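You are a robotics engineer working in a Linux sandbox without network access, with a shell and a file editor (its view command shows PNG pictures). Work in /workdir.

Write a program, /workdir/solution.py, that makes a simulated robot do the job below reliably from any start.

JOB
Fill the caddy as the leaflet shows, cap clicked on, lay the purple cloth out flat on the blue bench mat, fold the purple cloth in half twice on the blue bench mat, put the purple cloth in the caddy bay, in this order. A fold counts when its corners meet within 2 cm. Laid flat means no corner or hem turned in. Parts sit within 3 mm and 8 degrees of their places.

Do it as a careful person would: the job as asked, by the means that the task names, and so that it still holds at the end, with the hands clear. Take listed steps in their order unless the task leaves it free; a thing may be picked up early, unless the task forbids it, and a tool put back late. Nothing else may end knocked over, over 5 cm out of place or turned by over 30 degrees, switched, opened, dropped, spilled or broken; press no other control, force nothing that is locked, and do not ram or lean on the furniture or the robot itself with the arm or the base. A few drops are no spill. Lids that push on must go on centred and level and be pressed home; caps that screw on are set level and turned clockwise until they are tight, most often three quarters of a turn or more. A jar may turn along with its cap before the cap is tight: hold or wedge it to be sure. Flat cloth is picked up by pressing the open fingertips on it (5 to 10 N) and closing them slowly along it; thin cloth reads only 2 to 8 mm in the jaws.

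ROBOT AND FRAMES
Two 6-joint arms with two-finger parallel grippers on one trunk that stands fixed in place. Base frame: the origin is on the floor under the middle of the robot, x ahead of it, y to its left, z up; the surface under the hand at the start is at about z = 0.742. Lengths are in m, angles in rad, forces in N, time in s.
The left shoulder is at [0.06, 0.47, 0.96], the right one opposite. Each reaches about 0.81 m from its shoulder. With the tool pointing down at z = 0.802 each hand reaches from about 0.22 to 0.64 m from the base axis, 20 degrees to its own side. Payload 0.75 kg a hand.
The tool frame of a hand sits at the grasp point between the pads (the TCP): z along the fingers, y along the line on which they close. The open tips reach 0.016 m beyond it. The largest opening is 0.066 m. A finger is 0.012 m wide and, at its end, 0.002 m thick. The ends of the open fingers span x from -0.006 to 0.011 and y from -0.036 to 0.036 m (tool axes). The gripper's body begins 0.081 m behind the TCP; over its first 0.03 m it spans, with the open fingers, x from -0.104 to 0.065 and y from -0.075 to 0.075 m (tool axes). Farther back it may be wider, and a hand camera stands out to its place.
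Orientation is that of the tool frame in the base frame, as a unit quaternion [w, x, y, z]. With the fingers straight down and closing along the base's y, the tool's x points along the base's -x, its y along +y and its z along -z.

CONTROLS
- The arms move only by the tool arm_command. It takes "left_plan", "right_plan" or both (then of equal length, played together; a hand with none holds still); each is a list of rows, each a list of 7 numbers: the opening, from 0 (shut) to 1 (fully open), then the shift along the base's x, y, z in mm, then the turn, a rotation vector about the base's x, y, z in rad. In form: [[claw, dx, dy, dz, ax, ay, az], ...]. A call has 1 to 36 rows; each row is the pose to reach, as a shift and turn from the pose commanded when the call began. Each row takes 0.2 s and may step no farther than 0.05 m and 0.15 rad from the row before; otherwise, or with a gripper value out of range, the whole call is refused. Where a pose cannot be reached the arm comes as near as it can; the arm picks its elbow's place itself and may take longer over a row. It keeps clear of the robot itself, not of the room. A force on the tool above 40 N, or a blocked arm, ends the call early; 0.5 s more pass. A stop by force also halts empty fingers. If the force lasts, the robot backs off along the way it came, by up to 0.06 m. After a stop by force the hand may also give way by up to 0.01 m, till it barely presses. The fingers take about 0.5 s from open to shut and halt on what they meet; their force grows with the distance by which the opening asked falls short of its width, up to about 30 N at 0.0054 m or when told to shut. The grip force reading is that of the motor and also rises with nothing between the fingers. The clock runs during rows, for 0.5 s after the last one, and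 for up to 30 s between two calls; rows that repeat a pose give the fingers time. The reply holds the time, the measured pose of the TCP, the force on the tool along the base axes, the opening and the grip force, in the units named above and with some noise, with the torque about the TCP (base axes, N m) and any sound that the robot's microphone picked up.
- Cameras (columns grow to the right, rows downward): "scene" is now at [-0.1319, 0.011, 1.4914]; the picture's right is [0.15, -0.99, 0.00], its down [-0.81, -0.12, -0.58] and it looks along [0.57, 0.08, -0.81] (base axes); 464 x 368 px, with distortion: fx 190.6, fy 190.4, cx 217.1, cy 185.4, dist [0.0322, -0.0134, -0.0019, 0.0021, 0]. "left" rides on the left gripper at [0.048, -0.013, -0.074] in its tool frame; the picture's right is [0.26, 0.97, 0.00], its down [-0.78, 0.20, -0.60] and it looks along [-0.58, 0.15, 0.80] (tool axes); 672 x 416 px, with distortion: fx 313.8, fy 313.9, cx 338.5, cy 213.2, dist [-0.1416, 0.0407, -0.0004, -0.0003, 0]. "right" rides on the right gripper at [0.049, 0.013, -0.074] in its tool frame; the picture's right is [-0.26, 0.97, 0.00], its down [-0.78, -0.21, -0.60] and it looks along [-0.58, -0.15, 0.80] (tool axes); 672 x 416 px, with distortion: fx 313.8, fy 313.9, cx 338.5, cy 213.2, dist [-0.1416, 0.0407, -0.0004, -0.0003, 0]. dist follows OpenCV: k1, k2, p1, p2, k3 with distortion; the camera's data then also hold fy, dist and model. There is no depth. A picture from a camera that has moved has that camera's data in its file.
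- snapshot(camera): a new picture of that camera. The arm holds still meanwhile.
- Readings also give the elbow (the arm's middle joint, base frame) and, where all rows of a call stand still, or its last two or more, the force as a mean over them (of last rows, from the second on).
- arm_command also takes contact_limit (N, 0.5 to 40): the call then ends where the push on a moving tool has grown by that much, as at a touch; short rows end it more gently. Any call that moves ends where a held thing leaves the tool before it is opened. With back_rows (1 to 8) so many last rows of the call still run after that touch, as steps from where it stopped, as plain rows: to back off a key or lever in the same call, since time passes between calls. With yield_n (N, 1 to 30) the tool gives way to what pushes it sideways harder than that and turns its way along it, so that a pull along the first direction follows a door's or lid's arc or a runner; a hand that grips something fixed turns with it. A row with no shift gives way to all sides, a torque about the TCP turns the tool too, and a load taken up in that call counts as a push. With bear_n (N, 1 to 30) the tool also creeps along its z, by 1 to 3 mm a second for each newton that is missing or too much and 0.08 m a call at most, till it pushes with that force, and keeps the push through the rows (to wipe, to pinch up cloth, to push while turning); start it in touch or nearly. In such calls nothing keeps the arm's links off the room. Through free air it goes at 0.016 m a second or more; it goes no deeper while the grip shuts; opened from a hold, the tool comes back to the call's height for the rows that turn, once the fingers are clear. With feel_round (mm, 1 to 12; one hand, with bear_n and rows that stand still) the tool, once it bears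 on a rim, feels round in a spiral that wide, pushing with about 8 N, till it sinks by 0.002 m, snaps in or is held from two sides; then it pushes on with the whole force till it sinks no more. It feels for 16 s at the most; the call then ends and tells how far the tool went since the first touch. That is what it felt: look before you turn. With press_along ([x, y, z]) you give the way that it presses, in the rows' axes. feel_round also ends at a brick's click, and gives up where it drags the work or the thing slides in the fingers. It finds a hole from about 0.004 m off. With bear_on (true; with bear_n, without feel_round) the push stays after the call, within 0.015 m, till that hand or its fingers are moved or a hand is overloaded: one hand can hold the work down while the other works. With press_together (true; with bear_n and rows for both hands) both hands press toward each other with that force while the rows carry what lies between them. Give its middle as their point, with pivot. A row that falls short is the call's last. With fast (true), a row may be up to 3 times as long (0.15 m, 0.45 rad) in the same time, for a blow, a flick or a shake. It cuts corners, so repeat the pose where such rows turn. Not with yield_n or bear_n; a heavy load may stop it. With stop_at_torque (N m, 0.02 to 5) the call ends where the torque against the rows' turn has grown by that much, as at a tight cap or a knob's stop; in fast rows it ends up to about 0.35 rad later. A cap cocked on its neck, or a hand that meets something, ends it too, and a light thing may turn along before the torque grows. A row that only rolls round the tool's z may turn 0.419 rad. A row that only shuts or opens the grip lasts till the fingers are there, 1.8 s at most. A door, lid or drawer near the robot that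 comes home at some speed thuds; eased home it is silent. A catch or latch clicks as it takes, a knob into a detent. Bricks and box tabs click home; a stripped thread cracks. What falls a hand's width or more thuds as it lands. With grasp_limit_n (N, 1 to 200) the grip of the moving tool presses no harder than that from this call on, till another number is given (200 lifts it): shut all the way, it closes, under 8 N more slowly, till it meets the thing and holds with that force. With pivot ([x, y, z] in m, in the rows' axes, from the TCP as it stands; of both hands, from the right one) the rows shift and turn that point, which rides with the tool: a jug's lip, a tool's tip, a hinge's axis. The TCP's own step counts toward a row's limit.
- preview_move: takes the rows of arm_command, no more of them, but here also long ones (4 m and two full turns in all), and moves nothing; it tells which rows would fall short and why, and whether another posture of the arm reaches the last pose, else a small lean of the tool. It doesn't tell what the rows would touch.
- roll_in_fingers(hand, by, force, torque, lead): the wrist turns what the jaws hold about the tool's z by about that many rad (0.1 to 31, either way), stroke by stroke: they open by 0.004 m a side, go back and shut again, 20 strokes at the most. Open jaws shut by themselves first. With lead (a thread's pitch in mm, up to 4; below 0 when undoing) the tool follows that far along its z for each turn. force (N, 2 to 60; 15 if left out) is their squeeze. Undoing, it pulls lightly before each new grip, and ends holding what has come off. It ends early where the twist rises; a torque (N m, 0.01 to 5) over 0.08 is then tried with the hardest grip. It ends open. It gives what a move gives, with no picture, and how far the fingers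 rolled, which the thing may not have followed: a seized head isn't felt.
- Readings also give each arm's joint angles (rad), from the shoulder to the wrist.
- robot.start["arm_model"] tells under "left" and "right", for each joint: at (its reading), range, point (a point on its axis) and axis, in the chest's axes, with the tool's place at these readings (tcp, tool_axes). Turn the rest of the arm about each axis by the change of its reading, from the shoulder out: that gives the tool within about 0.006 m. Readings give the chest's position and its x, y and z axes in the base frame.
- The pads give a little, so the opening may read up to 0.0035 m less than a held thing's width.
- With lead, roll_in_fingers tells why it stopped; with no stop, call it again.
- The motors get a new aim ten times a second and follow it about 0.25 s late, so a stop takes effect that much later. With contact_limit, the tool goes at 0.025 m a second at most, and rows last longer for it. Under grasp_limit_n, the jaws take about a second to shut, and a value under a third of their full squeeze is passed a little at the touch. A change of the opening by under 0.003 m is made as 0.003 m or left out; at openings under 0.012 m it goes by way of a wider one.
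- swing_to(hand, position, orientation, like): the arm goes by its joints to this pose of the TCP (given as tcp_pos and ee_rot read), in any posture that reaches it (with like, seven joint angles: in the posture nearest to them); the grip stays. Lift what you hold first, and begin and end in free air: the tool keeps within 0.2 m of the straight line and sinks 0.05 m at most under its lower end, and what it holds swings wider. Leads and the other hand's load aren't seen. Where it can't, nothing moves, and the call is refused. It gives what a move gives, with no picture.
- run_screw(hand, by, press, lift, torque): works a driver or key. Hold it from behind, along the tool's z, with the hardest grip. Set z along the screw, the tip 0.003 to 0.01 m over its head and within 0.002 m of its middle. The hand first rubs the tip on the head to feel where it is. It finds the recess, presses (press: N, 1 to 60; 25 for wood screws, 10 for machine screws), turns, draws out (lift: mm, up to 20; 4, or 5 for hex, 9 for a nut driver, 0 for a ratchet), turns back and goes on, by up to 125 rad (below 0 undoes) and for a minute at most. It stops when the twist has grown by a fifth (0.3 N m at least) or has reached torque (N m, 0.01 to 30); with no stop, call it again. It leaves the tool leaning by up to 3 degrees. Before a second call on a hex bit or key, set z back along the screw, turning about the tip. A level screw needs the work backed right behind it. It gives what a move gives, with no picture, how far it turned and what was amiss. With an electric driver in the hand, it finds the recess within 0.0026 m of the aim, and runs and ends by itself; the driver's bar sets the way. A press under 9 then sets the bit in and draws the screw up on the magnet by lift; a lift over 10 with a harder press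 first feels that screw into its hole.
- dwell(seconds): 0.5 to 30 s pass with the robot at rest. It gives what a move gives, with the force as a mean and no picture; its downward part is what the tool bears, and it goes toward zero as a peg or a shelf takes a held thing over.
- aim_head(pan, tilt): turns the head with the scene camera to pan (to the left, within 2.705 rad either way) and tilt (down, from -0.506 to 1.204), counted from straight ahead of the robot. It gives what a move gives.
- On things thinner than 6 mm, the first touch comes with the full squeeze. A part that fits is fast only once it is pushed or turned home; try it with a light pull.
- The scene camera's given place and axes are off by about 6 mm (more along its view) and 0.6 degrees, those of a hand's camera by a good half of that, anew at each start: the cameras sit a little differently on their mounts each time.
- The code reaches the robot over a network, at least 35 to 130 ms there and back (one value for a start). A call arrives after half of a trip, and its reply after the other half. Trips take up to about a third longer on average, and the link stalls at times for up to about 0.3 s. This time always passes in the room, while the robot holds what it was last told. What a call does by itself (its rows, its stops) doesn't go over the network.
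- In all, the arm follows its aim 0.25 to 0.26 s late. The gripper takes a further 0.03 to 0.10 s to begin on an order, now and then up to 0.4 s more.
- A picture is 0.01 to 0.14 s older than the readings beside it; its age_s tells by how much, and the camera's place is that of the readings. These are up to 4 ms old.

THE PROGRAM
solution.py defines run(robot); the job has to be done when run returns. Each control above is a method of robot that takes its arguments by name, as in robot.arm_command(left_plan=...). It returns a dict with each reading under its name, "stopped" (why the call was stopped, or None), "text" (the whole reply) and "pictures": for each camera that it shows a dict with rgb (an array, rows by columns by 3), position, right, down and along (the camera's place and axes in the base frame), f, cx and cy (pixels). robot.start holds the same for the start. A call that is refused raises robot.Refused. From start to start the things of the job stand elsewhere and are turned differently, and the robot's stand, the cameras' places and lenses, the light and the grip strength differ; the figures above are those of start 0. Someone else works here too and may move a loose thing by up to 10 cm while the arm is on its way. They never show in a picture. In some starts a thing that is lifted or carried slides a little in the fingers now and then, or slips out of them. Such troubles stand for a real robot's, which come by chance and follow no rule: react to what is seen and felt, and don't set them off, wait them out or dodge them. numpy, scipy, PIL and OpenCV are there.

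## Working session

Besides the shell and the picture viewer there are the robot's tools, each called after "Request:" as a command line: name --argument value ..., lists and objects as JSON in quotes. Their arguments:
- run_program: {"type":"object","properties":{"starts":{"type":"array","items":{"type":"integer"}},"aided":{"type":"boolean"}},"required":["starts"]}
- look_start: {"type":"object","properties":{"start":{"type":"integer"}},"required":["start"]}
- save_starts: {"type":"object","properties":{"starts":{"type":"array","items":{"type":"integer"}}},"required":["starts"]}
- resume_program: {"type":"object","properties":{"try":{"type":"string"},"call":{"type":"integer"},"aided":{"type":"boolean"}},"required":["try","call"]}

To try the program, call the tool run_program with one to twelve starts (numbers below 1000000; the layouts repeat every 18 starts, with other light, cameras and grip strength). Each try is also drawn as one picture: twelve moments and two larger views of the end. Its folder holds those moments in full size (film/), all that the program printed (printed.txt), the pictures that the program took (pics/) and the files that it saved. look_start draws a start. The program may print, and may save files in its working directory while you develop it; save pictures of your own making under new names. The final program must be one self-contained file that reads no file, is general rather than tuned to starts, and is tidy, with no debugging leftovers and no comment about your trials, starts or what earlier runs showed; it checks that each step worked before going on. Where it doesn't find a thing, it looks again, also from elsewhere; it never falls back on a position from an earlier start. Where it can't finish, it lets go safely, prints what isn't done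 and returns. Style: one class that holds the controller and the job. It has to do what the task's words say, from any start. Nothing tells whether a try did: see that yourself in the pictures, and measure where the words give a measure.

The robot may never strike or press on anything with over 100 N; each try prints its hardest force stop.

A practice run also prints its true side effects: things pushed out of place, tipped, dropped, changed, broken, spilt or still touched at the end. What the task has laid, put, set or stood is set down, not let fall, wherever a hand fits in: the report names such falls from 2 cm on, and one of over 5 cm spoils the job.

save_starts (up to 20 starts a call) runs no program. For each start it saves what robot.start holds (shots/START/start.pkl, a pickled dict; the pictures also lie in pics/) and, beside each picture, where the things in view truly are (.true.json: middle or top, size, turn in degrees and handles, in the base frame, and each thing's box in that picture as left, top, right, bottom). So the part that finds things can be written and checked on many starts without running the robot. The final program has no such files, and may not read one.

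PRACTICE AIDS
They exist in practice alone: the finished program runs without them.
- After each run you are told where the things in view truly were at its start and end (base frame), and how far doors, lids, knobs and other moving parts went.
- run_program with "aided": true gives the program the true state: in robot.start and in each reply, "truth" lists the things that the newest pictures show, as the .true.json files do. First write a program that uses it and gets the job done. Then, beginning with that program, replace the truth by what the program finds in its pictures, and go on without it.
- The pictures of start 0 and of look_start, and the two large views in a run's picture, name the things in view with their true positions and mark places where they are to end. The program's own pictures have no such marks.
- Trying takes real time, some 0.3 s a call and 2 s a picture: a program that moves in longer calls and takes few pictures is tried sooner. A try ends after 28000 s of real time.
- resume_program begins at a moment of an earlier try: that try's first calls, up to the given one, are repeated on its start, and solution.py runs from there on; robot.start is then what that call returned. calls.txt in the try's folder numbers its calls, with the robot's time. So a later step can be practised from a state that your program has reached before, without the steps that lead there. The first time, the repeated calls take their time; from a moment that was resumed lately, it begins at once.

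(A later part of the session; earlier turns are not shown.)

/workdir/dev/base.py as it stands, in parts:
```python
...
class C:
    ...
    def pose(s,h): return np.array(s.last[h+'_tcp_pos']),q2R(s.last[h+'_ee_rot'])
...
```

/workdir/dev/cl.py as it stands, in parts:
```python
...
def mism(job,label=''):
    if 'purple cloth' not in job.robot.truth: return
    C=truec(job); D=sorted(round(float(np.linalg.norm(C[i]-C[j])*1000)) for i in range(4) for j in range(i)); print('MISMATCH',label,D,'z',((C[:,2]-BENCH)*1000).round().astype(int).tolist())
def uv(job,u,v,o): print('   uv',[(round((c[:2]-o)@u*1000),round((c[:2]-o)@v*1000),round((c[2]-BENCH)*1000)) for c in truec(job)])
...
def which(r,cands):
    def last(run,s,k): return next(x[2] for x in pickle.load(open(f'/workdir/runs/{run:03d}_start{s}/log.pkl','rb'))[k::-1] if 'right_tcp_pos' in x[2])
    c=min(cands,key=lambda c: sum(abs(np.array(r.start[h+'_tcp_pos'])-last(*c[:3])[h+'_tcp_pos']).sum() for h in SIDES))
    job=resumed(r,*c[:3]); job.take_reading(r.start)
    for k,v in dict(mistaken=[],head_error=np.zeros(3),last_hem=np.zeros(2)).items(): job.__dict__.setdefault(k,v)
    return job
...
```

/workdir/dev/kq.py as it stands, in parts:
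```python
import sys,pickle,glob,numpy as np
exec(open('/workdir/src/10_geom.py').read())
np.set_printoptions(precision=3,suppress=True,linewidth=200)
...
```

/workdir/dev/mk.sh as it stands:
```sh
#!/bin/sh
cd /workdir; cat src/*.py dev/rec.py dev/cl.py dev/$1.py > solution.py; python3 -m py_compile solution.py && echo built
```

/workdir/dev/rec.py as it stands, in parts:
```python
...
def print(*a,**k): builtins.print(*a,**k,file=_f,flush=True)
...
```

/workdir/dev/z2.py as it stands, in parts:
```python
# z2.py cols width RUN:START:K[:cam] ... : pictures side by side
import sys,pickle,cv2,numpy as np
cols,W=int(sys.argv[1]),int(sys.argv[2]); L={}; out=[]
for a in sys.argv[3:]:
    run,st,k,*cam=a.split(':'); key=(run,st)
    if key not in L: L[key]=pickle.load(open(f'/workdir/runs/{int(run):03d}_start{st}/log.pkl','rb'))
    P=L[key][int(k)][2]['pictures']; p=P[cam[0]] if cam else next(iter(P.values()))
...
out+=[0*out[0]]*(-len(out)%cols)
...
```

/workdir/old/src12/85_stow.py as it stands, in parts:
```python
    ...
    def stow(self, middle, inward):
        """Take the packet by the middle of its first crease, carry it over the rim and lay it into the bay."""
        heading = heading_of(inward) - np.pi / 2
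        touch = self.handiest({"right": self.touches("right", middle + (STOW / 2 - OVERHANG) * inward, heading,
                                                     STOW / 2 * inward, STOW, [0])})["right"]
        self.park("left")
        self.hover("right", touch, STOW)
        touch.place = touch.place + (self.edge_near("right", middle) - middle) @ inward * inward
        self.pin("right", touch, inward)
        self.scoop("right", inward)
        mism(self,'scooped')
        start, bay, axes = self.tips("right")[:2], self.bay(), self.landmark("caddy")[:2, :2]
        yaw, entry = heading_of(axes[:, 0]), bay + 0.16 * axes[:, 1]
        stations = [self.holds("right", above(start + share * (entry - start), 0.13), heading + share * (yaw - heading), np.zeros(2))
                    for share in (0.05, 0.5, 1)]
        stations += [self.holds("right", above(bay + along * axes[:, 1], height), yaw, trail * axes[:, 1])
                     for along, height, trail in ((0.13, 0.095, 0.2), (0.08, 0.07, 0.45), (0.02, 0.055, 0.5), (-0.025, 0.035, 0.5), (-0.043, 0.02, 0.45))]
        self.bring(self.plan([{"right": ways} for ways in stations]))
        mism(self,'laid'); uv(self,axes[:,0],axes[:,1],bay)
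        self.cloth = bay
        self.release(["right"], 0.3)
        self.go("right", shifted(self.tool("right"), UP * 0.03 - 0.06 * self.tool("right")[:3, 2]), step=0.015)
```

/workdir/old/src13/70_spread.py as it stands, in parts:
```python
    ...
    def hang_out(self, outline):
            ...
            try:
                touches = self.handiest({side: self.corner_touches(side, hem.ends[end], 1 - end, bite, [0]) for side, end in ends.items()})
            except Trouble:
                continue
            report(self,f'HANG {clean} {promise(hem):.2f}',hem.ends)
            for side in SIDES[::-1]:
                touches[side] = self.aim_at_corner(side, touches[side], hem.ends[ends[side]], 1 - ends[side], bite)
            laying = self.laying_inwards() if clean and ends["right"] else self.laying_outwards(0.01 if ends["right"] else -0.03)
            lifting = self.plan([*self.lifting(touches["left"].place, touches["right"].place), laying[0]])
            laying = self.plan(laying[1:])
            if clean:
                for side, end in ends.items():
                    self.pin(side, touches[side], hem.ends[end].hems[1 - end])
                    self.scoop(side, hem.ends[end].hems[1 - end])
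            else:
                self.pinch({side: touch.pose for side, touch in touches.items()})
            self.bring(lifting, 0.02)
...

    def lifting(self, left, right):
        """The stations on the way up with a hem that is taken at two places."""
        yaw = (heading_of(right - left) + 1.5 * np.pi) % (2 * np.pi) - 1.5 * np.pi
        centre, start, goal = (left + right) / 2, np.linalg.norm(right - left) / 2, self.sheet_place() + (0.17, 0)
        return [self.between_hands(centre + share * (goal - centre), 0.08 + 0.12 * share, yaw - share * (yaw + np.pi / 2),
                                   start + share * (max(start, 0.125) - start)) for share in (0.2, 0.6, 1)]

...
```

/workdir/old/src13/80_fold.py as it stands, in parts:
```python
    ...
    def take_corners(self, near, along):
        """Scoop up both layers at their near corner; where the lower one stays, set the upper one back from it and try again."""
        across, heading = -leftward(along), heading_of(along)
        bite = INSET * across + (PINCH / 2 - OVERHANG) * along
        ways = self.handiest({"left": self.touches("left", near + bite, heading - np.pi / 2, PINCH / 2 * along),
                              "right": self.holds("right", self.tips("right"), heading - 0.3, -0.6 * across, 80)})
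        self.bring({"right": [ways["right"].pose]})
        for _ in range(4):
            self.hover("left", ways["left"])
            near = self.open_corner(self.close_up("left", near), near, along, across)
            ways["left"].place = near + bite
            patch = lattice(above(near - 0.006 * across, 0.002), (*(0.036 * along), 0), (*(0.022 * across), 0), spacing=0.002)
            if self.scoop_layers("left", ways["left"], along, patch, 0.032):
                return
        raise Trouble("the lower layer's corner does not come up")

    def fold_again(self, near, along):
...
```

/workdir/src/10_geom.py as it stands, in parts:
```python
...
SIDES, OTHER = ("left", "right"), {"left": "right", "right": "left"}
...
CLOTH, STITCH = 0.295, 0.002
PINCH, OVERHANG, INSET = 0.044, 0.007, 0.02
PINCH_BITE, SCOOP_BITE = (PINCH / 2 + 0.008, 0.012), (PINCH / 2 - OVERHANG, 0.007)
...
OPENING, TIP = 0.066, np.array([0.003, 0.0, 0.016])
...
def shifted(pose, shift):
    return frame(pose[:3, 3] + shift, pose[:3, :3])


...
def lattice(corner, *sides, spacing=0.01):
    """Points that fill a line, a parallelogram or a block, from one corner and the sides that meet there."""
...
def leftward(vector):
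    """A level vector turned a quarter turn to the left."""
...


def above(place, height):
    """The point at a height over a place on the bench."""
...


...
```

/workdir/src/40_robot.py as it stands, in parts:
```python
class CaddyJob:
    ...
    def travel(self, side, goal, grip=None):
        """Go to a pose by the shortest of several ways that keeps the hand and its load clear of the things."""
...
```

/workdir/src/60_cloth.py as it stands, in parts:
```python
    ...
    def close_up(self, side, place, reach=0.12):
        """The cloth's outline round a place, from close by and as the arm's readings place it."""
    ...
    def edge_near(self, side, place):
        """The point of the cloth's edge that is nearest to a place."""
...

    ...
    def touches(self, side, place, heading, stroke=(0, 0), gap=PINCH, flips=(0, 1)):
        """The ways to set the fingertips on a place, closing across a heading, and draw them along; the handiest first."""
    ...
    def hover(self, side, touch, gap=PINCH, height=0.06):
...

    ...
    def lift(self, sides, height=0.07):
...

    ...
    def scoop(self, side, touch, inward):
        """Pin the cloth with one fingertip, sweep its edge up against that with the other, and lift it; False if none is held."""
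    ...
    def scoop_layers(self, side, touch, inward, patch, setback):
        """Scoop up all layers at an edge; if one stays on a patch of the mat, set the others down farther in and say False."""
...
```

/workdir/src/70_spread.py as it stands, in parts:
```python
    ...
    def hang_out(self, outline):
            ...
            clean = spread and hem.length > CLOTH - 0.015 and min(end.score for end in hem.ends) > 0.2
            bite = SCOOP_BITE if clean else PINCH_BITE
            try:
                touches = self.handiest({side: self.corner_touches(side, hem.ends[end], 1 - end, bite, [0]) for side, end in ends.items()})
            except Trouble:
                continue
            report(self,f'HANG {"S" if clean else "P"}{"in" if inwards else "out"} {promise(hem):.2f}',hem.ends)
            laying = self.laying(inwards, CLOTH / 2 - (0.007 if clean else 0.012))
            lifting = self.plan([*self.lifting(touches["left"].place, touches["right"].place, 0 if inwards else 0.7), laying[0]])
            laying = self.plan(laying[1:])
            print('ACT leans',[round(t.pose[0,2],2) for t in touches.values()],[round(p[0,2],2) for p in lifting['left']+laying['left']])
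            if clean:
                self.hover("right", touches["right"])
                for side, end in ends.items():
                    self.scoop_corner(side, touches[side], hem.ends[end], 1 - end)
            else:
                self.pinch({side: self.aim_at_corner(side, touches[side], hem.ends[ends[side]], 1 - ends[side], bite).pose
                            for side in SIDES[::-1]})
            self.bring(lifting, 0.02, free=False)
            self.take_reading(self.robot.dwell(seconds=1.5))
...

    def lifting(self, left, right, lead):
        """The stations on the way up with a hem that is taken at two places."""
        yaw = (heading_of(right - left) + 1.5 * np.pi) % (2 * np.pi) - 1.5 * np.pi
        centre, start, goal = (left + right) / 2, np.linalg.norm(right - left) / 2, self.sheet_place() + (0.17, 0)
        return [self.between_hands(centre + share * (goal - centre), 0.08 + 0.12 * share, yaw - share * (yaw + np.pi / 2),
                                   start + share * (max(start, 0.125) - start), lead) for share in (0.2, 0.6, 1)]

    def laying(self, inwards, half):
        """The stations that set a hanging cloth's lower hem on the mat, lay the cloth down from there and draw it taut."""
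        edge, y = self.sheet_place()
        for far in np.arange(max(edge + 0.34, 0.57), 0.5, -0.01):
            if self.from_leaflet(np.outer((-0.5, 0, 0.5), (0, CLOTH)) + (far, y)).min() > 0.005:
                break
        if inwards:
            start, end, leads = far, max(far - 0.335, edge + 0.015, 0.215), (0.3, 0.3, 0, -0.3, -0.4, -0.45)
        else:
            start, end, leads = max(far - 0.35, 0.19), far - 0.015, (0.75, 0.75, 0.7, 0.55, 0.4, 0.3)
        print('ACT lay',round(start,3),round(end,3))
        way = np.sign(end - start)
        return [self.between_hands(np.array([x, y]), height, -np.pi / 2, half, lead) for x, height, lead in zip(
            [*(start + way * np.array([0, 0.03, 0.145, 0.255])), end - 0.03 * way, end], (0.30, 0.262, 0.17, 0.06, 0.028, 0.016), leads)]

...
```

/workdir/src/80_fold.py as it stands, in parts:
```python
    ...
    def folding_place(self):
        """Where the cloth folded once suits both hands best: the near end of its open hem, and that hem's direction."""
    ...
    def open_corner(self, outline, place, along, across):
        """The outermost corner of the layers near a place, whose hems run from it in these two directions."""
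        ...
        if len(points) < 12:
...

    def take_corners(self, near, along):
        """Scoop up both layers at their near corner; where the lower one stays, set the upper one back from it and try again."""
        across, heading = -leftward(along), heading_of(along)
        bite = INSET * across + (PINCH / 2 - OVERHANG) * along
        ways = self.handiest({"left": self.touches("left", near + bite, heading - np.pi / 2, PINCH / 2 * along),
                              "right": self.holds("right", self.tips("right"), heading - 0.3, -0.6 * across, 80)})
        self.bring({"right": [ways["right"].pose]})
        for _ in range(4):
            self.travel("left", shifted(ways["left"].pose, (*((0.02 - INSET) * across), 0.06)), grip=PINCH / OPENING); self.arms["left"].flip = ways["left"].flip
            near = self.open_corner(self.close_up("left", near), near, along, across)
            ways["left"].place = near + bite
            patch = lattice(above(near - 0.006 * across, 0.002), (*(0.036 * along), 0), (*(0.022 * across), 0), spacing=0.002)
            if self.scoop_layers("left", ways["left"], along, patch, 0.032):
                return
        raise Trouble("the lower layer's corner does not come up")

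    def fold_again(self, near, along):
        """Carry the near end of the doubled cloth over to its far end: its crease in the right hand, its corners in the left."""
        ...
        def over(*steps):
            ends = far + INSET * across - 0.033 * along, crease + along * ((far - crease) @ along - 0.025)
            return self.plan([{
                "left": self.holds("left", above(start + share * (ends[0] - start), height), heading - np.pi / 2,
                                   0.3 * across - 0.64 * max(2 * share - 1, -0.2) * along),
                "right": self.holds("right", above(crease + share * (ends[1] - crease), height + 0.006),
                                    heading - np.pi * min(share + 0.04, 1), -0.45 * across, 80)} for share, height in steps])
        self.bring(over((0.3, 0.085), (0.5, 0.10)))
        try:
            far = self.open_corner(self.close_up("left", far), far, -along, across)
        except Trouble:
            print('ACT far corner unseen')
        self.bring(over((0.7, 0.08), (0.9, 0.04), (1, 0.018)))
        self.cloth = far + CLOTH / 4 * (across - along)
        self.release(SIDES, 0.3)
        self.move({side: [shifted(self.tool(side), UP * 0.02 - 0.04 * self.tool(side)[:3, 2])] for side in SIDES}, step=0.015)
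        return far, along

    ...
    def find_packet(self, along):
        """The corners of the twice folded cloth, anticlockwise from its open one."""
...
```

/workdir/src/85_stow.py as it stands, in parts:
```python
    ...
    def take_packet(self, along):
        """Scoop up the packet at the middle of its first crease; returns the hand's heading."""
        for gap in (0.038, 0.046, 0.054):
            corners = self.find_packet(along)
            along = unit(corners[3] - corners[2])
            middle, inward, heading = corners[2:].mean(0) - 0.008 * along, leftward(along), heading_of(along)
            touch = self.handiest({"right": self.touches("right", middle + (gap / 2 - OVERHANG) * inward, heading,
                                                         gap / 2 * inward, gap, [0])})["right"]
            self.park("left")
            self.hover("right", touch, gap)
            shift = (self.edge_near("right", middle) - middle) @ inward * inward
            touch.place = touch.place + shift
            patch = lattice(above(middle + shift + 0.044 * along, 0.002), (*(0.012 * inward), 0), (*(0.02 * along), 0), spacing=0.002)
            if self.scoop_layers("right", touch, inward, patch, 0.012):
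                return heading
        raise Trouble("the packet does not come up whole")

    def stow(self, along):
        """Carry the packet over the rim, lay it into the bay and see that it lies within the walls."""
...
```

```bash
cd /workdir; cat src/40_robot.py; cat dev/rec.py dev/cl.py dev/e45.py dev/e1.py
```

```text
class CaddyJob:
    """The controller of both arms, and the job."""

    # ------------------------------------------------------------ state and readings

    def __init__(self, robot):
        self.robot = robot
        self.reading = robot.start
        self.arms = {side: self.make_arm(side) for side in SIDES}
        self.slots = {"left": slice(0, 15), "right": slice(15, 30), "mat": slice(30, 33), "caddy": slice(33, 36)}
        self.belief = np.zeros(36)
        self.doubt = None
        self.leaflet, self.head_error = None, np.zeros(3)
        self.parts, self.seated, self.mistaken = {}, [], []
        self.held = None
        self.cloth, self.spent, self.last_hem = None, [], np.zeros(2)

    def make_arm(self, side):
        start = self.robot.start
        model, chest = start["arm_model"][side], np.array(start["chest position"])
        arm = SimpleNamespace(
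            home=np.array(model["at"])[JOINTS], points=np.array(model["point"])[JOINTS] + chest,
            axes=unit(np.array(model["axis"])[JOINTS]), limits=np.array(model["range"])[JOINTS],
            home_pose=frame(model["tcp"] + chest, Rotation.from_matrix(np.transpose(model["tool_axes"])).as_matrix()),
            grip=1.0, flip=0, first_picture=start["pictures"][side])
        arm.angles, arm.command = arm.home.copy(), arm.home.copy()
        arm.given_mount = arm.mount = np.linalg.inv(arm.home_pose) @ self.camera_pose(start["pictures"][side])
        return arm

    @staticmethod
    def camera_pose(picture):
        axes = np.c_[picture["right"], picture["down"], picture["along"]]
        return frame(picture["position"], Rotation.from_matrix(axes).as_matrix())

    def take_reading(self, reply):
        self.reading = reply
        for side, arm in self.arms.items():
            angles = np.array(reply[side + "_joint angles"])[JOINTS]
            pose, jacobian = chain(arm, angles)
            arm.angles = angles + np.linalg.pinv(jacobian[:3]) @ (reply[side + "_tcp_pos"] - pose[:3, 3])

    def tool(self, side):
        """Where the tool truly is."""
        return bent_chain(self.arms[side], self.arms[side].angles, self.belief[self.slots[side]])[0]

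    def gap(self, side):
        return self.reading[side + "_finger_gap"]

    def landmark(self, name):
        return flat_frame(self.belief[self.slots[name]])

    # ------------------------------------------------------------ motion

    def angles_for(self, side, pose, guess=None):
        arm = self.arms[side]
        return joint_angles(arm, pose, arm.angles if guess is None else guess, self.belief[self.slots[side]])

    def send(self, commands, grips=None, **options):
        """Play joint commands as rows; False if the arm stopped or fell short."""
        rows = {side: np.array([self.arms[side].command, *path]) for side, path in commands.items()}
        strides = np.max([[np.linalg.norm(difference(*(chain(self.arms[side], end)[0] for end in ends)).reshape(2, 3),
                                          axis=1) / (0.046, 0.135) for ends in zip(path, path[1:])]
                          for side, path in rows.items()], (0, 2))
        times = np.concatenate([np.linspace(row, row + 1, int(stride) + 2)[1:] for row, stride in enumerate(strides)])
        for first in range(0, len(times), 36):
            plans = {}
            for side, path in rows.items():
                arm, plan = self.arms[side], plans.setdefault(side + "_plan", [])
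                origin = chain(arm, arm.command)[0]
                openings = np.broadcast_to((grips or {}).get(side, arm.grip), len(strides))
                for time in times[first:first + 36]:
                    arm.command = np.array([np.interp(time, range(len(path)), joint) for joint in path.T])
                    arm.grip = float(openings[int(np.ceil(time)) - 1])
                    change = difference(origin, chain(arm, arm.command)[0])
                    plan.append([arm.grip, *(change[:3] * 1000).tolist(), *change[3:].tolist()])
            self.take_reading(self.robot.arm_command(**plans, **options))
            halted = self.reading["stopped"] or "short" in self.reading["text"]
            for side in commands if halted else ():
                self.arms[side].command = self.arms[side].angles.copy()
            if self.held and self.gap("right") < 0.008:
                del self.parts[self.held[0]]
                self.held = None
                raise Slipped("a part slipped out of the fingers")
            if halted:
                return False
        return True

    def move(self, paths, step=0.04, grips=None, free=True, **options):
        """Take the tools through true poses, leading each joint by its friction's dead band."""
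        paths = {side: [self.tool(side), *path] for side, path in paths.items()}
        changes = {side: np.array([difference(*ends) for ends in zip(path, path[1:])]) for side, path in paths.items()}
        lengths = np.max([np.linalg.norm(change.reshape(-1, 2, 3), axis=2) / (step, 0.12)
                          for change in changes.values()], (0, 2))
        times = np.concatenate([np.linspace(leg, leg + 1, int(length) + 2)[1:] for leg, length in enumerate(lengths)])
        last = times[-1] - (times[-2] if len(times) > 1 else 0.0)
        times = np.r_[times[:-1], times[-1] - last * np.array([0.4, 0.12, 0.0])]
        commands, leads = {}, {}
        for side, path in paths.items():
            arm, commands[side] = self.arms[side], []
            angles = anchor = arm.angles
            lead = np.clip(arm.command - angles, -DEAD_BAND, DEAD_BAND)
            for time in times:
                leg = int(np.ceil(time)) - 1
                angles = self.angles_for(side, nudge(path[leg], changes[side][leg] * (time - leg)), angles)[0]
                moved = np.abs(angles - anchor) > 0.001
                lead, anchor = np.where(moved, np.sign(angles - anchor) * DEAD_BAND, lead), np.where(moved, angles, anchor)
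                commands[side].append(angles + lead)
            leads[side] = lead
        done = self.send(commands, grips, **options)
        for side in paths if done and free else ():
            self.arms[side].command = self.arms[side].angles + leads[side]
        return done

    def go(self, side, *poses, grip=None, **options):
        return self.move({side: poses}, grips=None if grip is None else {side: grip}, **options)

    def set_grip(self, side, grip, **options):
        return self.send({side: [self.arms[side].command]}, {side: grip}, **options)

    def obstacles(self, *skipped, arm=None):
        """The things on the bench, and an arm if asked, as a tree of points."""
        points = [carry(self.leaflet, leaflet_points())]
        if arm:
            tool, hand = self.tool(arm), hand_points(self.gap(arm))
            wrist, ball = carry(tool, (0, 0, -HAND)), 0.04 * unit(lattice((-1, -1, -1), *2 * np.eye(3), spacing=0.7))
            bones = [lattice(wrist, end - wrist, spacing=0.03) for end in (self.reading[arm + "_elbow"], carry(tool, (0, 0, -0.13)))]
            points += [carry(tool, hand), (np.vstack(bones)[:, None] + ball).reshape(-1, 3)]
        points += [] if "caddy" in skipped else [carry(self.landmark("caddy"), caddy_points())]
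        points += [carry(pose, part_points(name)) for name, pose in self.parts.items() if name not in skipped]
        return cKDTree(np.vstack(points))

    @staticmethod
    def clearance(obstacles, points, poses, spacing=0.012):
        """How near points that ride with the tool come to the obstacles on the way through these poses."""
        way = [poses[0]]
        for start, end in zip(poses, poses[1:]):
            change = difference(start, end)
            count = int((np.linalg.norm(change[:3]) + 0.15 * np.linalg.norm(change[3:])) / spacing) + 1
            way += [nudge(start, change * (index + 1) / count) for index in range(count)]
        placed = np.array([carry(pose, points) for pose in way])
        from_trunk = np.maximum(placed[..., 0] - TRUNK_FRONT, placed[..., 2] - TRUNK_TOP).min() - 0.012
        from_bench = (placed[..., 2] + 0.012 * (points[:, 2] > -0.03)).min() - BENCH
        return min(obstacles.query(placed, distance_upper_bound=0.03)[0].min(), from_trunk, from_bench, 0.03)

    def reaches(self, side, *poses):
        """Whether the arm goes through these poses well within its joints' range."""
        angles = np.array([posture(self.arms[side], pose) for pose in poses])
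        return bool(np.all((angles > EASY_RANGE[0]) & (angles < EASY_RANGE[1])) and np.all(np.abs(np.diff(angles[:, 5])) < 3))

    def heading(self, side, point):
        """The direction in which an arm points when it reaches for a point."""
        return heading_of(np.asarray(point)[:2] - self.arms[side].points[0][:2])

    def travel(self, side, goal, grip=None):
        """Go to a pose by the shortest of several ways that keeps the hand and its load clear of the things."""
        start, obstacles = self.tool(side), self.obstacles(*self.held[:1] if self.held else (), arm=OTHER[side])
        points = hand_points(max(self.gap(side), (grip or 0) * OPENING))
        if self.held:
            points = np.vstack([points, carry(self.held[1], part_points(self.held[0]))])
        wanted = min(0.025, *(self.clearance(obstacles, points, [end]) - 0.002 for end in (start, goal)))
        best = (-np.inf, None)
        for height, retreat in ((0, 0), (0.88, 0), (0.94, 0), (0.94, 0.06), (1.0, 0.06), (1.0, 0.14), (1.1, 0.14)):
            stops = [shifted(end, UP * max(height - end[2, 3], 0) - retreat * bearing(self.heading(side, end[:3, 3])))
                     for end in (start, goal) if height]
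            if all(self.reaches(side, pose) for pose in stops):
                way = self.by_joints(side, [start, *stops, goal])
                best = max(best, (self.clearance(obstacles, points, [start, *way], 0.02), way), key=lambda option: option[0])
            if best[0] >= wanted:
                break
        if best[0]<wanted: print('    travel',len(best[1]),round(best[0],3),round(wanted,3))
        self.go(side, *best[1], grip=grip, step=0.045)
        if np.linalg.norm((self.tool(side) - goal)[:3, 3]) > 0.03:
            raise Trouble(f"the {side} arm was stopped on its way")

    def by_joints(self, side, stops):
        """The poses that a tool passes while the joints turn evenly from each stop to the next."""
        arm, way = self.arms[side], []
        for start, end in zip(stops, stops[1:]):
            first, last = posture(arm, start), posture(arm, end)
            count = int(max(np.linalg.norm((end - start)[:3, 3]) / 0.036, np.linalg.norm(last - first) / 0.13)) + 1
            way += [chain(arm, angles)[0] for angles in np.linspace(first, last, count + 1)[1:-1]] + [end]
        return way

    def park(self, side):
        """Take a hand out of the other's way and out of the pictures."""
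        if np.linalg.norm((self.tool(side) - PARKED[side])[:3, 3]) > 0.03:
            self.travel(side, PARKED[side])

    # ------------------------------------------------------------ looking

    def snapshot(self, camera):
        picture = self.robot.snapshot(camera=camera)["pictures"][camera]
        return self.make_view(camera, picture)

    def make_view(self, camera, picture):
        rgb = cv2.GaussianBlur(picture["rgb"].astype(np.float32), (0, 0), 0.7)
        view = SimpleNamespace(camera=camera, rgb=rgb, maps=colour_maps(rgb), pose=self.camera_pose(picture),
                               focal=np.array([picture["f"], picture.get("fy", picture["f"])]),
                               centre=np.array([picture["cx"], picture["cy"]]),
                               distortion=picture.get("dist", np.zeros(5)), clear=np.ones(rgb.shape[:2], np.float32))
        if camera in SIDES:
            view.angles, view.gap = self.arms[camera].angles, self.gap(camera)
        return view

    def fit_mount(self, side, views):
        """Find how the camera sits on its hand from the outline of the open fingers."""
        arm, edges = self.arms[side], finger_edges(views[0].gap)
        brightest = SimpleNamespace(**vars(views[0]))
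        brightest.rgb = np.max([view.rgb for view in views], 0)
        brightest.maps = colour_maps(brightest.rgb)

        def mount(change):
            return arm.given_mount @ nudge(np.eye(4), change)
        fit = fit_edges(brightest, lambda change: outline_pixels(brightest, edges, np.eye(4), mount(change)),
                        edges.colours, np.diag([0.003, 0.003, 0.007, 0.005, 0.005, 0.005]) ** 2, 0.5)
        arm.mount = mount(fit.found)
        return fit

    def register(self, view):
        """Correct a hand picture's pose, and the belief about arm, mat and caddy, by the edges it shows."""
        side, arm = view.camera, self.arms[view.camera]
        view.clear = view.past_fingers = finger_mask(view, arm.mount, view.gap, 4)
        view.pose = bent_chain(arm, view.angles, self.belief[self.slots[side]])[0] @ arm.mount
        view.clear = hide(view, carry(self.leaflet, leaflet_points()[::7]), 6).clear
        if self.held:
            view.clear = hide(view, carry(self.tool(side) @ self.held[1], part_points(self.held[0])), 8).clear

        def tool_at(errors):
            return bent_chain(arm, view.angles, errors)[0]
        errors = self.belief[self.slots[side]]
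        tool = tool_at(errors)
        link = np.zeros((12, 36))
        link[:6, self.slots[side]] = slopes(lambda values: difference(tool, tool_at(values)), errors)[1]
        link[6:, 30:] = np.eye(6)
        spread = link @ self.doubt @ link.T + np.diag(np.r_[POSE_NOISE, np.zeros(6)] ** 2)
        mat = mat_edges()
        caddy = caddy_edges(carry(np.linalg.inv(self.landmark("caddy")) @ tool, arm.mount[:3, 3]))

        def place(change):
            camera, places = nudge(tool, change[:6]) @ arm.mount, self.belief[30:] + change[6:]
            return np.concatenate([outline_pixels(view, mat, flat_frame(places[:3]), camera),
                                   outline_pixels(view, caddy, flat_frame(places[3:]), camera)], 1)
        fit = fit_edges(view, place, np.r_[mat.colours, caddy.colours], spread)
        gain = self.doubt @ link.T @ np.linalg.inv(spread)
        self.belief = self.belief + gain @ fit.found
        self.doubt = self.doubt - gain @ (spread - fit.spread) @ gain.T
        view.tool = nudge(tool, fit.found[:6])
        view.pose, view.clear = view.tool @ arm.mount, view.past_fingers
        for name in self.seated:
            self.parts[name] = self.seat(name)
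        count = len(mat.colours)
        view.caddy_share = (fit.heed[count:].sum() + 5) / (fit.in_view[count:].sum() + 5)
        return fit

    def unsettle(self, shift=0.003):
        """Allow for the caddy having slid."""
        self.doubt[33:, 33:] += np.diag([shift, shift, 6 * shift]) ** 2

    def look(self, side):
        view = self.snapshot(side)
        fit = self.register(view)
        print('    look',(fit.found*1000).round(1),int(fit.heed.sum()),fit.in_view.sum(),'caddy',round(view.caddy_share,2))
        return view

    @staticmethod
    def find_landmark(view, name):
        """Where the mat, the caddy or the leaflet stands in the head's picture, and how well it fits there."""
        if name == "mat":
            half, reach, height = MAT_HALF, 12, 0.0
            patches = [(-half, half, {"mat": 3, "any": -1})]
        elif name == "caddy":
            (x, y), reach, height = CADDY_HALF, 40, RIM_HEIGHT
            patches = [((-x, -y), (FOAM_NEAR, y), {"light": 1, "mat": -2}),
                       ((FOAM_NEAR, -y), (x, y), {"dark": 2, "light": -1, "mat": -2}),
                       ((-x - 0.02, -y - 0.02), (x + 0.02, y + 0.02), {"mat": 1})]
        else:
            y, reach, height = LEAFLET_HALF, 28, 0.0
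            patches = [((0, -y), (0.1, y), {"light": 1, "mat": -3}), ((-0.04, -y), (0, y), {"mat": 2}),
                       ((0, -y - 0.04), (0.06, y + 0.04), {"mat": 1})]
        place = best_placement(view, patches, np.radians(np.arange(-reach, reach + 1, 4)), BENCH + height)
        eye = carry(np.linalg.inv(flat_frame(place)), view.pose[:3, 3])
        edges = {"mat": mat_edges(), "caddy": caddy_edges(eye), "leaflet": leaflet_edges()}[name]
        fit = fit_edges(view, lambda change: outline_pixels(view, edges, flat_frame(place + change)),
                        edges.colours, np.diag([0.012, 0.012, 0.03]) ** 2)
        return place + fit.found, fit.heed.mean()

    def calibrate(self, side, poses):
        """Take pictures from these poses and learn how the arm truly stands, in the order that explains them best."""
        views = []
        for pose in poses:
            self.travel(side, pose, grip=1.0)
            views.append(self.snapshot(side))
        self.fit_mount(side, views)
        belief, doubt = self.belief, self.doubt

        def learn(first, start):
            self.belief, self.doubt = start, doubt
            return sum(self.register(view).heed.sum() for view in views[first:] + views[:first]), first, self.belief
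        tries = [learn(first, belief) for first in range(len(views))]
        print('CAL',side,[round(t[0]) for t in tries],round(learn(*max(tries, key=lambda attempt: attempt[:2])[1:])[0]))
        return views

    def survey(self):
        """Find the bench's things and learn how the right arm truly stands."""
        self.move({side: [shifted(PARKED[side], UP * 0.04)] for side in SIDES})
        scene = self.snapshot("scene")
        caddy, leaflet = self.find_landmark(scene, "caddy")[0], self.find_landmark(scene, "leaflet")[0]
        self.leaflet = flat_frame(leaflet)
        bare = scene
        for points in (trunk_points(), carry(self.leaflet, leaflet_points()), carry(flat_frame(caddy), caddy_points())):
            bare = hide(bare, points)
        self.belief[30:] = np.r_[self.find_landmark(bare, "mat")[0], caddy]
        self.doubt = np.diag(np.r_[ARM_ERRORS, ARM_ERRORS, [0.004, 0.004, 0.015] * 2] ** 2)
        for axis in (30, 31):
            self.doubt[np.ix_([axis, axis + 3], [axis, axis + 3])] += 0.010 ** 2
        self.doubt[30, 30] += 0.008 ** 2
        views = self.calibrate("right", self.lookouts())
        self.head_error = self.belief[33:] - caddy
        self.leaflet = self.landmark("caddy") @ np.linalg.inv(flat_frame(caddy)) @ self.leaflet
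        self.find_parts(views, PROFILES)

    def lookouts(self):
        """Poses from which the right hand sees the caddy and the mat around it."""
        x, y = self.belief[33:35]
        return [tool_pose((x + ahead, y + aside, height), heading, lean) for ahead, aside, height, heading, lean in
                ((-0.02, -0.10, 1.0, 0.7, 0.05), (0.06, -0.07, 1.0, 0.0, 0.45), (0.0, 0.03, 0.96, -0.4, -0.1),
                 (0.03, 0.13, 1.0, 0.2, 0.4), (0.0, 0.18, 1.0, 0.6, 0.05))]

# ---- development harness
import pickle, time, builtins
np.set_printoptions(precision=4,suppress=True,linewidth=200)
_f=open('log.txt','w')
def print(*a,**k): builtins.print(*a,**k,file=_f,flush=True)
def dumps_state(job):
    d={k:v for k,v in vars(job).items() if k not in('robot','reading','views')}
    d['arms']={h:SimpleNamespace(**{k:v for k,v in vars(a).items() if k!='first_picture'}) for h,a in job.arms.items()}
    return pickle.dumps(d)
class Rec:
    def __init__(s,robot):
        s.robot=robot; s.start=robot.start; s.Refused=robot.Refused; s.log=[]; s.truth={}; s.job=None; s.keep('start',{},robot.start)
    def keep(s,name,kw,r):
        for t in r.get('truth') or []: s.truth[t['name']]=t
        r=dict(r)
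        if 'pictures' in r: r['pictures']={c:dict(p,rgb=cv2.imencode('.png',np.ascontiguousarray(p['rgb'][...,::-1]))[1].tobytes()) for c,p in r['pictures'].items()}
        if s.job is not None: r['state']=dumps_state(s.job)
        s.log.append((name,kw,r))
    def __getattr__(s,name):
        def f(**kw):
            t=time.time(); r=getattr(s.robot,name)(**kw); r['wall']=time.time()-t
            s.keep(name,kw,r)
            if 'clock' in r:
                keys=('clock','left_','right_','chest','head pan')
                extra=' | '.join(l for l in r['text'].split('\n') if not l.startswith(keys) and 'joints allow' not in l)
                hs=[h for h in SIDES if h+'_plan' in kw]
                print(f"  #{len(s.log)-1} t={r['clock']} {name}",*[f"{h[0]} n={len(kw[h+'_plan'])} p={r[h+'_tcp_pos']} F={r[h+'_contact_force']} gap={r[h+'_finger_gap']} gf={r[h+'_finger_force']}" for h in hs],{k:v for k,v in kw.items() if not k.endswith('_plan')} or '',f"w={r['wall']:.1f}",extra[:300])
            else: print(f"  #{len(s.log)-1} {name} {kw if name=='snapshot' else ''}")
            return r
        return f
    def save(s): pickle.dump(s.log,open('log.pkl','wb'))
def run(robot):
    r=Rec(robot)
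    try: main(r)
    except Exception:
        import traceback; traceback.print_exc(file=_f); builtins.print(traceback.format_exc().strip().split("\n")[-1][-100:])
    finally: r.save()
_B=[[0.642,-0.187],[0.648,-0.327],[0.667,-0.368],[0.497,-0.221],[0.631,-0.42],[0.647,-0.424],[0.472,-0.297],[0.524,-0.116],[0.514,-0.4],[0.522,-0.335],[0.729,-0.419],[0.661,-0.244],[0.5,-0.089],[0.531,-0.405],[0.588,-0.456],[0.437,-0.096],[0.549,-0.109],[0.605,-0.136]]
def layout(r): return int(np.argmin(np.linalg.norm(np.array(_B)-r.truth['screen cleaner bottle']['centre'][:2],axis=1)))
def corners(r):
    c=r.truth['purple cloth']; C=np.array(c['own_corners']); print('CLOTH',C.round(3).tolist(),'sides',np.linalg.norm(C-np.roll(C,-1,0),axis=1).round(3),{k:v for k,v in c.items() if k not in('name','centre','corners','own_corners','box')}); return C
def resumed(r,run,start,call):
    """job with the state saved at a snapshot of an earlier try; call counts in that try's own log"""
    log=pickle.load(open(f'/workdir/runs/{run:03d}_start{start}/log.pkl','rb'))
    job=CaddyJob.__new__(CaddyJob); job.__dict__.update(pickle.loads(log[call][2]['state'])); job.robot=r; r.job=job
    job.reading=next((x[2] for x in log[call::-1] if 'left_tcp_pos' in x[2]))
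    first=pickle.load(open(f'/workdir/shots/{start%18}/start.pkl','rb'))
    for h,a in job.arms.items(): a.first_picture=a.first_picture if hasattr(a,'first_picture') else first['pictures'][h]
    for x in log[:call+1]:
        for t in x[2].get('truth') or []: r.truth[t['name']]=t
    return job
def truec(job):
    return np.array(job.robot.truth['purple cloth']['own_corners'])
def seen_cloth(job,views,o):
    r=job.robot; t=r.truth.get('purple cloth',{})
    print('VIEWS',','.join(map(str,[k for k,x in enumerate(r.log) if x[0]=='snapshot'][-len(views):])),'area',o and round(o.area/CLOTH**2,2),'true',t.get('lies_open'),'seen',o and round(o.seen.mean(),2))
def report(job,what,cs):
    if 'purple cloth' not in job.robot.truth: return print('ACT',what)
    C=truec(job)[:,:2]; print('ACT',what,[(int(np.argmin(np.linalg.norm(C-c.point,axis=1))),round(np.linalg.norm(C-c.point,axis=1).min()*1000)) for c in cs])
def mism(job,label=''):
    if 'purple cloth' not in job.robot.truth: return
    C=truec(job); D=sorted(round(float(np.linalg.norm(C[i]-C[j])*1000)) for i in range(4) for j in range(i)); print('MISMATCH',label,D,'z',((C[:,2]-BENCH)*1000).round().astype(int).tolist())
def uv(job,u,v,o): print('   uv',[(round((c[:2]-o)@u*1000),round((c[:2]-o)@v*1000),round((c[2]-BENCH)*1000)) for c in truec(job)])
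def rel(job,side,cs,u):
    C=truec(job); t=job.tips(side); return [[round(1000*v) for v in ((C[c,:2]-t[:2])@u,(C[c,:2]-t[:2])@leftward(u),C[c,2]-t[2])] for c in cs]
def scoop2(self,side,touch,inward,final,force=7,tilt=0.06,keep=0.0):
    inward=np.r_[inward,0]; tilt=tilt*np.sign(cross(bearing(touch.heading),inward))
    self.press({side:hold_pose(above(touch.place,0.003),touch.heading,touch.flip,touch.lean,tilt)},force)
    pin=lambda: self.tips(side)@inward+self.gap(side)/2
    anchor,lead=pin(),0.010; tr=[]
    for _ in range(9):
        gap=self.gap(side); last=gap<0.0195
        gaps=gap-np.array([0,1,1,1])*(0.007 if not last else gap-final)
        shifts=lead+(gap-gaps[-1])*np.array([0,0.4,0.5,0.5])*(1-keep*last)
        done=self.bear({side:np.outer(shifts,np.r_[inward,0,0,0])},{side:gaps/OPENING},force)
        slip=anchor-pin(); lead=slip*(1.2 if slip>0 else 0.7)+0.010*(not done); tr.append(round(-slip*1000))
        if done and last: break
    return tr
NAMES={'bottle':'screen cleaner bottle','tube':'swab tube','brush':'dust brush','cap':'spray cap'}
def tparts(r,label=''):
    c=r.truth['cleaning caddy']; P=flat_frame((*c['centre'][:2],np.radians(c['yaw']+90))); out=[]
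    for n,k in NAMES.items():
        if k not in r.truth: continue
        t=r.truth[k]; l=carry(np.linalg.inv(P),t['centre']); s=SOCKETS['bottle' if n=='cap' else n]
        out.append(f"{n} {((l-(s[0],s[1],0))*1000).round().astype(int).tolist()} t{t['tilt']}")
    print('TRUE',label,'caddy',c['centre'][:2],c['yaw'],'bel',(r.job.belief[33:36]*1000).round(),*out)
def which(r,cands):
    def last(run,s,k): return next(x[2] for x in pickle.load(open(f'/workdir/runs/{run:03d}_start{s}/log.pkl','rb'))[k::-1] if 'right_tcp_pos' in x[2])
    c=min(cands,key=lambda c: sum(abs(np.array(r.start[h+'_tcp_pos'])-last(*c[:3])[h+'_tcp_pos']).sum() for h in SIDES))
    job=resumed(r,*c[:3]); job.take_reading(r.start)
    for k,v in dict(mistaken=[],head_error=np.zeros(3),last_hem=np.zeros(2)).items(): job.__dict__.setdefault(k,v)
    return job
def hand_uv(job,label,yaw):
    t=job.tips('right'); u=bearing(yaw)[:2]; print('ACT',label,[(round((c[:2]-t[:2])@u*1000),round((c[:2]-t[:2])@leftward(u)*1000),round((c[2]-BENCH)*1000)) for c in truec(job)])
def main(r):
    job=CaddyJob(r); r.job=job
    job.survey(); job.survey_left()
    try: job.put_cloth_away()
    except Trouble as t: print('TROUBLE final',t)
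    job.withdraw(); mism(job,'end')
def main(r):
    job=CaddyJob(r); r.job=job
    fit=job.fit_in
    def f(n): print('PART',n); fit(n); tparts(r,n)
    CaddyJob.fit_in=lambda s,n: f(n)
    job.work(); tparts(r,'end'); mism(job,'end')
```

```bash
cd /workdir; cp -r src old/src14; python3 - <<'E'
import re
def sub(f,a,b):
    s=open(f).read(); assert s.count(a)==1,(f,a,s.count(a)); open(f,'w').write(s.replace(a,b))
f='src/70_spread.py'
sub(f,"(0.75, 0.75, 0.7, 0.55, 0.4, 0.3)","(0, 0, 0.3, 0.5, 0.55, 0.55)")
sub(f,"touches[\"right\"].place, 0 if inwards else 0.7)","touches[\"right\"].place)")
sub(f,"def lifting(self, left, right, lead):","def lifting(self, left, right):")
sub(f,"(max(start, 0.125) - start), lead) for share","(max(start, 0.125) - start)) for share")
sub(f,"            print('ACT leans',[round(t.pose[0,2],2) for t in touches.values()],[round(p[0,2],2) for p in lifting['left']+laying['left']])\n","")
sub('src/10_geom.py',"0.044, 0.007, 0.02","0.044, 0.007, 0.05")
E
cat dev/e61.py dev/e63.py; cat dev/acts.sh; grep -h "stayed" runs/101_start{19,20,29}/log.txt | cut -c1-200; cat dev/sp.py
```

```text
def main(r):
    global INSET
    INSET=0.05
    job=which(r,[(101,19,119),(101,20,140)])
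    near,along=job.folding_place()
    far,along=job.fold_again(near,along)
    job.press_corner(far,along)
def main(r):
    job=which(r,[(107,19,26),(106,19,24),(105,19,25),(106,19,43)]); job.spent=[]
    for k in (0,1):
        o=job.find_cloth(); c=quadrangle(o); lies_flat(o,c,0.01); C=truec(job); print('ACT',(np.linalg.norm(C-np.roll(C,-1,0),axis=1)*1000).round().astype(int),((C[:,2]-BENCH)*1000).round().astype(int))
        if k: break
        job.leaflet=shifted(job.leaflet,(0.012,0,0))
        job.smooth_out(o,1 if C[:,0].mean()>0.4 else -1)
#!/bin/sh
# acts.sh RUN START [head] [width]
grep -E '^(VIEWS|ACT|TROUBLE|MISMATCH|FLAT|DONE|    pinched|    travel)|passed its limit' /workdir/runs/$(printf %03d $1)_start$2/log.txt | grep -vE "^ACT (lay|slide)" | sed -E 's/np.float64//g; s/array//g; s/^VIEWS /V/; s/ area / a/; s/ true / t/; s/ seen 1.0//; s/^ACT //; s/ +pinched( scoop)?/p/; s/^ *(#[0-9]+).* w=[0-9.]+ .* at ([0-9]+) N.*/\1 STOP \2/; s/TROUBLE /T:/; s/^MISMATCH/M/; s/(stayed [^[]*).*/\1/; s/, /,/g; s/0\.00/./g; s/ +/ /g; s/\. / /g' | cut -c1-${4:-70} | head -${3:-999} | tr '\n' '|' | sed 's/|V/\nV/g'; echo
ACT stayed 0.16 0.98 0.01 [[237, 21, -47], [-6, 13, 18], [-58, 9, -49], [236, 13, -49]]
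ACT stayed 0.0 0.99 0.0037 [[233, 25, -43], [-2, 18, 0], [-1, 9, -1], [232, 16, -45]]
ACT stayed 0.0 0.0 0.0027 [[90, -74, -41], [84, -66, -25], [72, -68, -26], [82, -73, -43]]
ACT stayed 0.37 0.92 0.0101 [[237, 23, -45], [-4, 13, 16], [-52, 18, -43], [237, 19, -46]]
ACT stayed 0.0 0.97 0.0044 [[231, 27, -44], [0, 5, 16], [-1, 15, -3], [233, 22, -43]]
ACT stayed 0.0 0.21 0.0027 [[94, -65, -47], [93, -71, -43], [84, -67, -31], [87, -67, -48]]
ACT stayed 0.0 0.63 0.0021 [[242, 4, -46], [3, 14, 15], [0, 6, 5], [237, 23, -48]]
ACT stayed 0.15 1.0 0.0027 [[57, -76, -46], [80, -67, -46], [81, -63, -42], [77, -69, -46]]
ACT stayed 0.98 0.97 0.0034 [[46, -80, -50], [69, -71, -50], [69, -68, -45], [67, -72, -50]]
ACT stayed 0.99 1.0 0.0034 [[40, -83, -50], [64, -76, -50], [62, -73, -46], [67, -72, -50]]
# sp.py RUN START k... : purple share on the mat round the place where the packet was scooped
exec(open('/workdir/dev/dry.py').read())
run,start=int(sys.argv[1]),int(sys.argv[2]); log=pickle.load(open(f'/workdir/runs/{run:03d}_start{start}/log.pkl','rb')); out=[]
for k in map(int,sys.argv[3:]):
    job=CaddyJob.__new__(CaddyJob); job.__dict__.update(pickle.loads(log[k][2]['state']))
    rd=next(x[2] for x in log[k::-1] if 'left_tcp_pos' in x[2]); job.take_reading(rd)
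    p=dict(log[k][2]['pictures']['right']); p['rgb']=cv2.imdecode(np.frombuffer(p['rgb'],np.uint8),1)[...,::-1]
    v=job.make_view('right',p); v.clear=finger_mask(v,job.arms['right'].mount,v.gap,4); pose=job.tool('right')@job.arms['right'].mount
    T=job.tool('right'); t=job.tips('right'); al=unit(np.r_[-T[:2,0],0]); inw=np.r_[leftward(al[:2]),0]
    o=np.r_[t[:2],BENCH+0.002]-0.063*inw
    im=np.ascontiguousarray(p['rgb'][...,::-1])
    for a in np.arange(-0.06,0.081,0.02):
        for b in (0,0.012,0.03):
            q=project(v,(o+a*al+b*inw)[None],pose)[0]; cv2.circle(im,tuple(int(x) for x in q),3,(0,0,255) if abs(a)<1e-6 else (0,255,0) if a>0 else (0,255,255),-1)
    out.append(im)
cv2.imwrite('/workdir/pics/a.png',np.hstack(out))
```

```bash
cd /workdir; for s in 19 20 29; do grep -B2 "ACT stayed" runs/101_start$s/log.txt | grep snapshot | tr '\n' ' '; echo; done
```

```text
  #130 snapshot {'camera': 'left'}   #150 snapshot {'camera': 'left'}   #178 snapshot {'camera': 'right'} 
  #151 snapshot {'camera': 'left'}   #167 snapshot {'camera': 'left'}   #196 snapshot {'camera': 'right'} 
  #166 snapshot {'camera': 'left'}   #196 snapshot {'camera': 'right'}   #219 snapshot {'camera': 'right'}   #242 snapshot {'camera': 'right'} 
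```

```bash
cd /workdir; python3 dev/z2.py 3 420 101:19:178 101:20:196 101:29:196 101:29:219 101:29:242 && echo ok
```

```text
ok
```

View /workdir/pics/a.png

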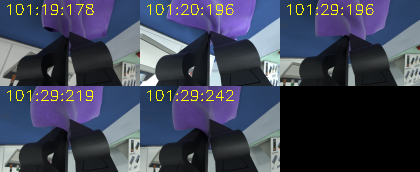

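```bash
cd /workdir; python3 dev/z2.py 3 1400 101:19:178 101:20:196 101:29:196 101:29:219 101:29:242 && echo ok
```

```text
ok
```

View /workdir/pics/a.png

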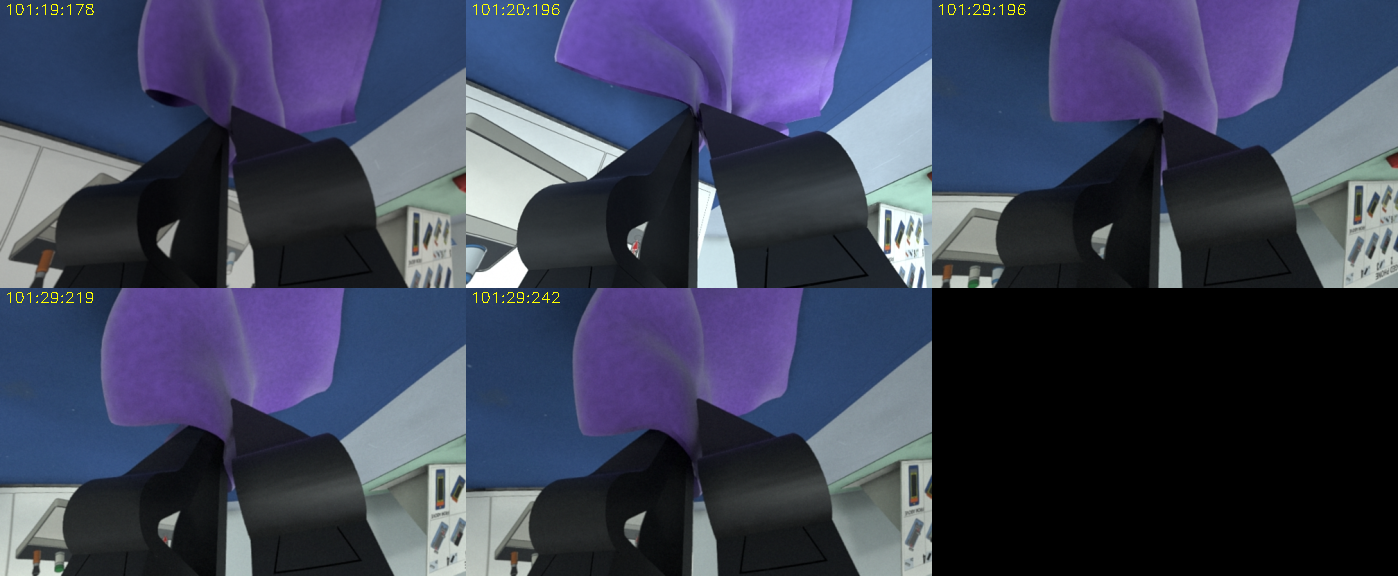

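```bash
cd /workdir; python3 - <<'E'
def sub(f,a,b):
    s=open(f).read(); assert s.count(a)==1,(f,a,s.count(a)); open(f,'w').write(s.replace(a,b))
f='src/85_stow.py'
sub(f,"""            shift = (self.edge_near("right", middle) - middle) @ inward * inward
            touch.place = touch.place + shift
            patch = lattice(above(middle + shift + 0.044 * along, 0.002), (*(0.012 * inward), 0), (*(0.02 * along), 0), spacing=0.002)
            if self.scoop_layers("right", touch, inward, patch, 0.012):
""","""            touch.place = touch.place + (self.edge_near("right", middle) - middle) @ inward * inward
            if self.scoop("right", touch, inward):
""")
f='src/80_fold.py'
sub(f,"""            self.travel("left", shifted(ways["left"].pose, (*((0.02 - INSET) * across), 0.06)), grip=PINCH / OPENING); self.arms["left"].flip = ways["left"].flip
            near = self.open_corner(self.close_up("left", near), near, along, across)
            ways["left"].place = near + bite
            patch = lattice(above(near - 0.006 * across, 0.002), (*(0.036 * along), 0), (*(0.022 * across), 0), spacing=0.002)
""","""            self.hover("left", ways["left"])
            outline = self.close_up("left", near + INSET * across)
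            print('ACT near',self.open_corner(outline, near, along, across)-near if outline.seen[np.linalg.norm(outline.points-near,axis=1)<0.045].sum()>12 else None)
            edge = outline.points[outline.seen & (np.linalg.norm(outline.points - near - INSET * across, axis=1) < 0.03)]
            near = near + along * np.percentile((edge - near) @ along, 10)
            ways["left"].place = near + bite
            patch = lattice(above(near + (INSET - 0.03) * across, 0.002), (*(0.03 * along), 0), (*(0.03 * across), 0), spacing=0.002)
""")
sub(f,"- 0.033 * along, crease + along * ((far - crease) @ along - 0.025)","- 0.024 * along, crease + along * ((far - crease) @ along - 0.02)")
sub(f,"""            far = self.open_corner(self.close_up("left", far), far, -along, across)
        except Trouble:
""","""            print('ACT far',(self.edge_near("left", far + INSET * across) - far) @ along)
        except Trouble:
""")
E
cat > dev/e61.py <<'E'
def main(r):
    job=which(r,[(101,19,119),(101,20,140),(101,29,155)])
    near,along=job.folding_place()
    far,along=job.fold_again(near,along)
    job.lift(SIDES); job.find_packet(along); mism(job,'released'); uv(job,along,-leftward(along),far)
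    job.stow(along)
E
sh dev/mk.sh e61
```

```text
built
```

Request:
resume_program --try "101_start20" --call 140 --aided true

```text
start 20: the program ran to its end; ended at 526 s after 52 calls; force stops 0; side effects: none; picture: runs/109_start20/film.png
truly, at the start (base frame, m): screen cleaner bottle middle [0.666, -0.368, 0.791], turned 75.0 degrees; swab tube middle [0.611, -0.436, 0.784], turned -158.0 degrees; dust brush middle [0.513, -0.465, 0.793], turned -114.0 degrees; spray cap middle [0.558, -0.4, 0.756], turned -14.0 degrees; purple cloth middle [0.383, 0.35, 0.755], its own corners [[0.433, 0.406, 0.746], [0.349, 0.379, 0.741], [0.28, 0.267, 0.741], [0.486, 0.322, 0.741]], 26% lying open; blue bench mat top [0.455, -0.15, 0.742], turned -90.0 degrees; caddy bay top [0.301, -0.335, 0.746], turned -90.0 degrees; cleaning caddy middle [0.335, -0.335, 0.757], turned -90.0 degrees; leaflet middle [0.657, -0.084, 0.875], turned -105.0 degrees; slim battery middle [0.53, -0.665, 0.756], turned -90.0 degrees
truly, at the end (base frame, m): screen cleaner bottle middle [0.666, -0.368, 0.791], turned 75.0 degrees; swab tube middle [0.611, -0.436, 0.784], turned -158.0 degrees; dust brush middle [0.513, -0.465, 0.793], turned -114.0 degrees; spray cap middle [0.558, -0.4, 0.756], turned -14.0 degrees; purple cloth middle [0.287, -0.338, 0.752], its own corners [[0.326, -0.25, 0.747], [0.345, -0.253, 0.747], [0.381, -0.28, 0.747], [0.319, -0.252, 0.747]], 28% lying open; blue bench mat top [0.455, -0.15, 0.742], turned -90.0 degrees; caddy bay top [0.301, -0.335, 0.746], turned -90.0 degrees; cleaning caddy middle [0.335, -0.335, 0.757], turned -90.0 degrees; red scrap tray middle [0.38, 0.57, 0.754], turned -90.0 degrees; grey bumper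 middle [0.314, 0.795, 0.771], turned -90.0 degrees; phone bezel middle [0.38, 0.795, 0.77], turned -90.0 degrees; cracked display middle [0.38, 0.795, 0.768], turned -90.0 degrees; rugged phone body middle [0.38, 0.795, 0.763], turned -90.0 degrees; orange bumper middle [0.446, 0.795, 0.771], turned -90.0 degrees
```

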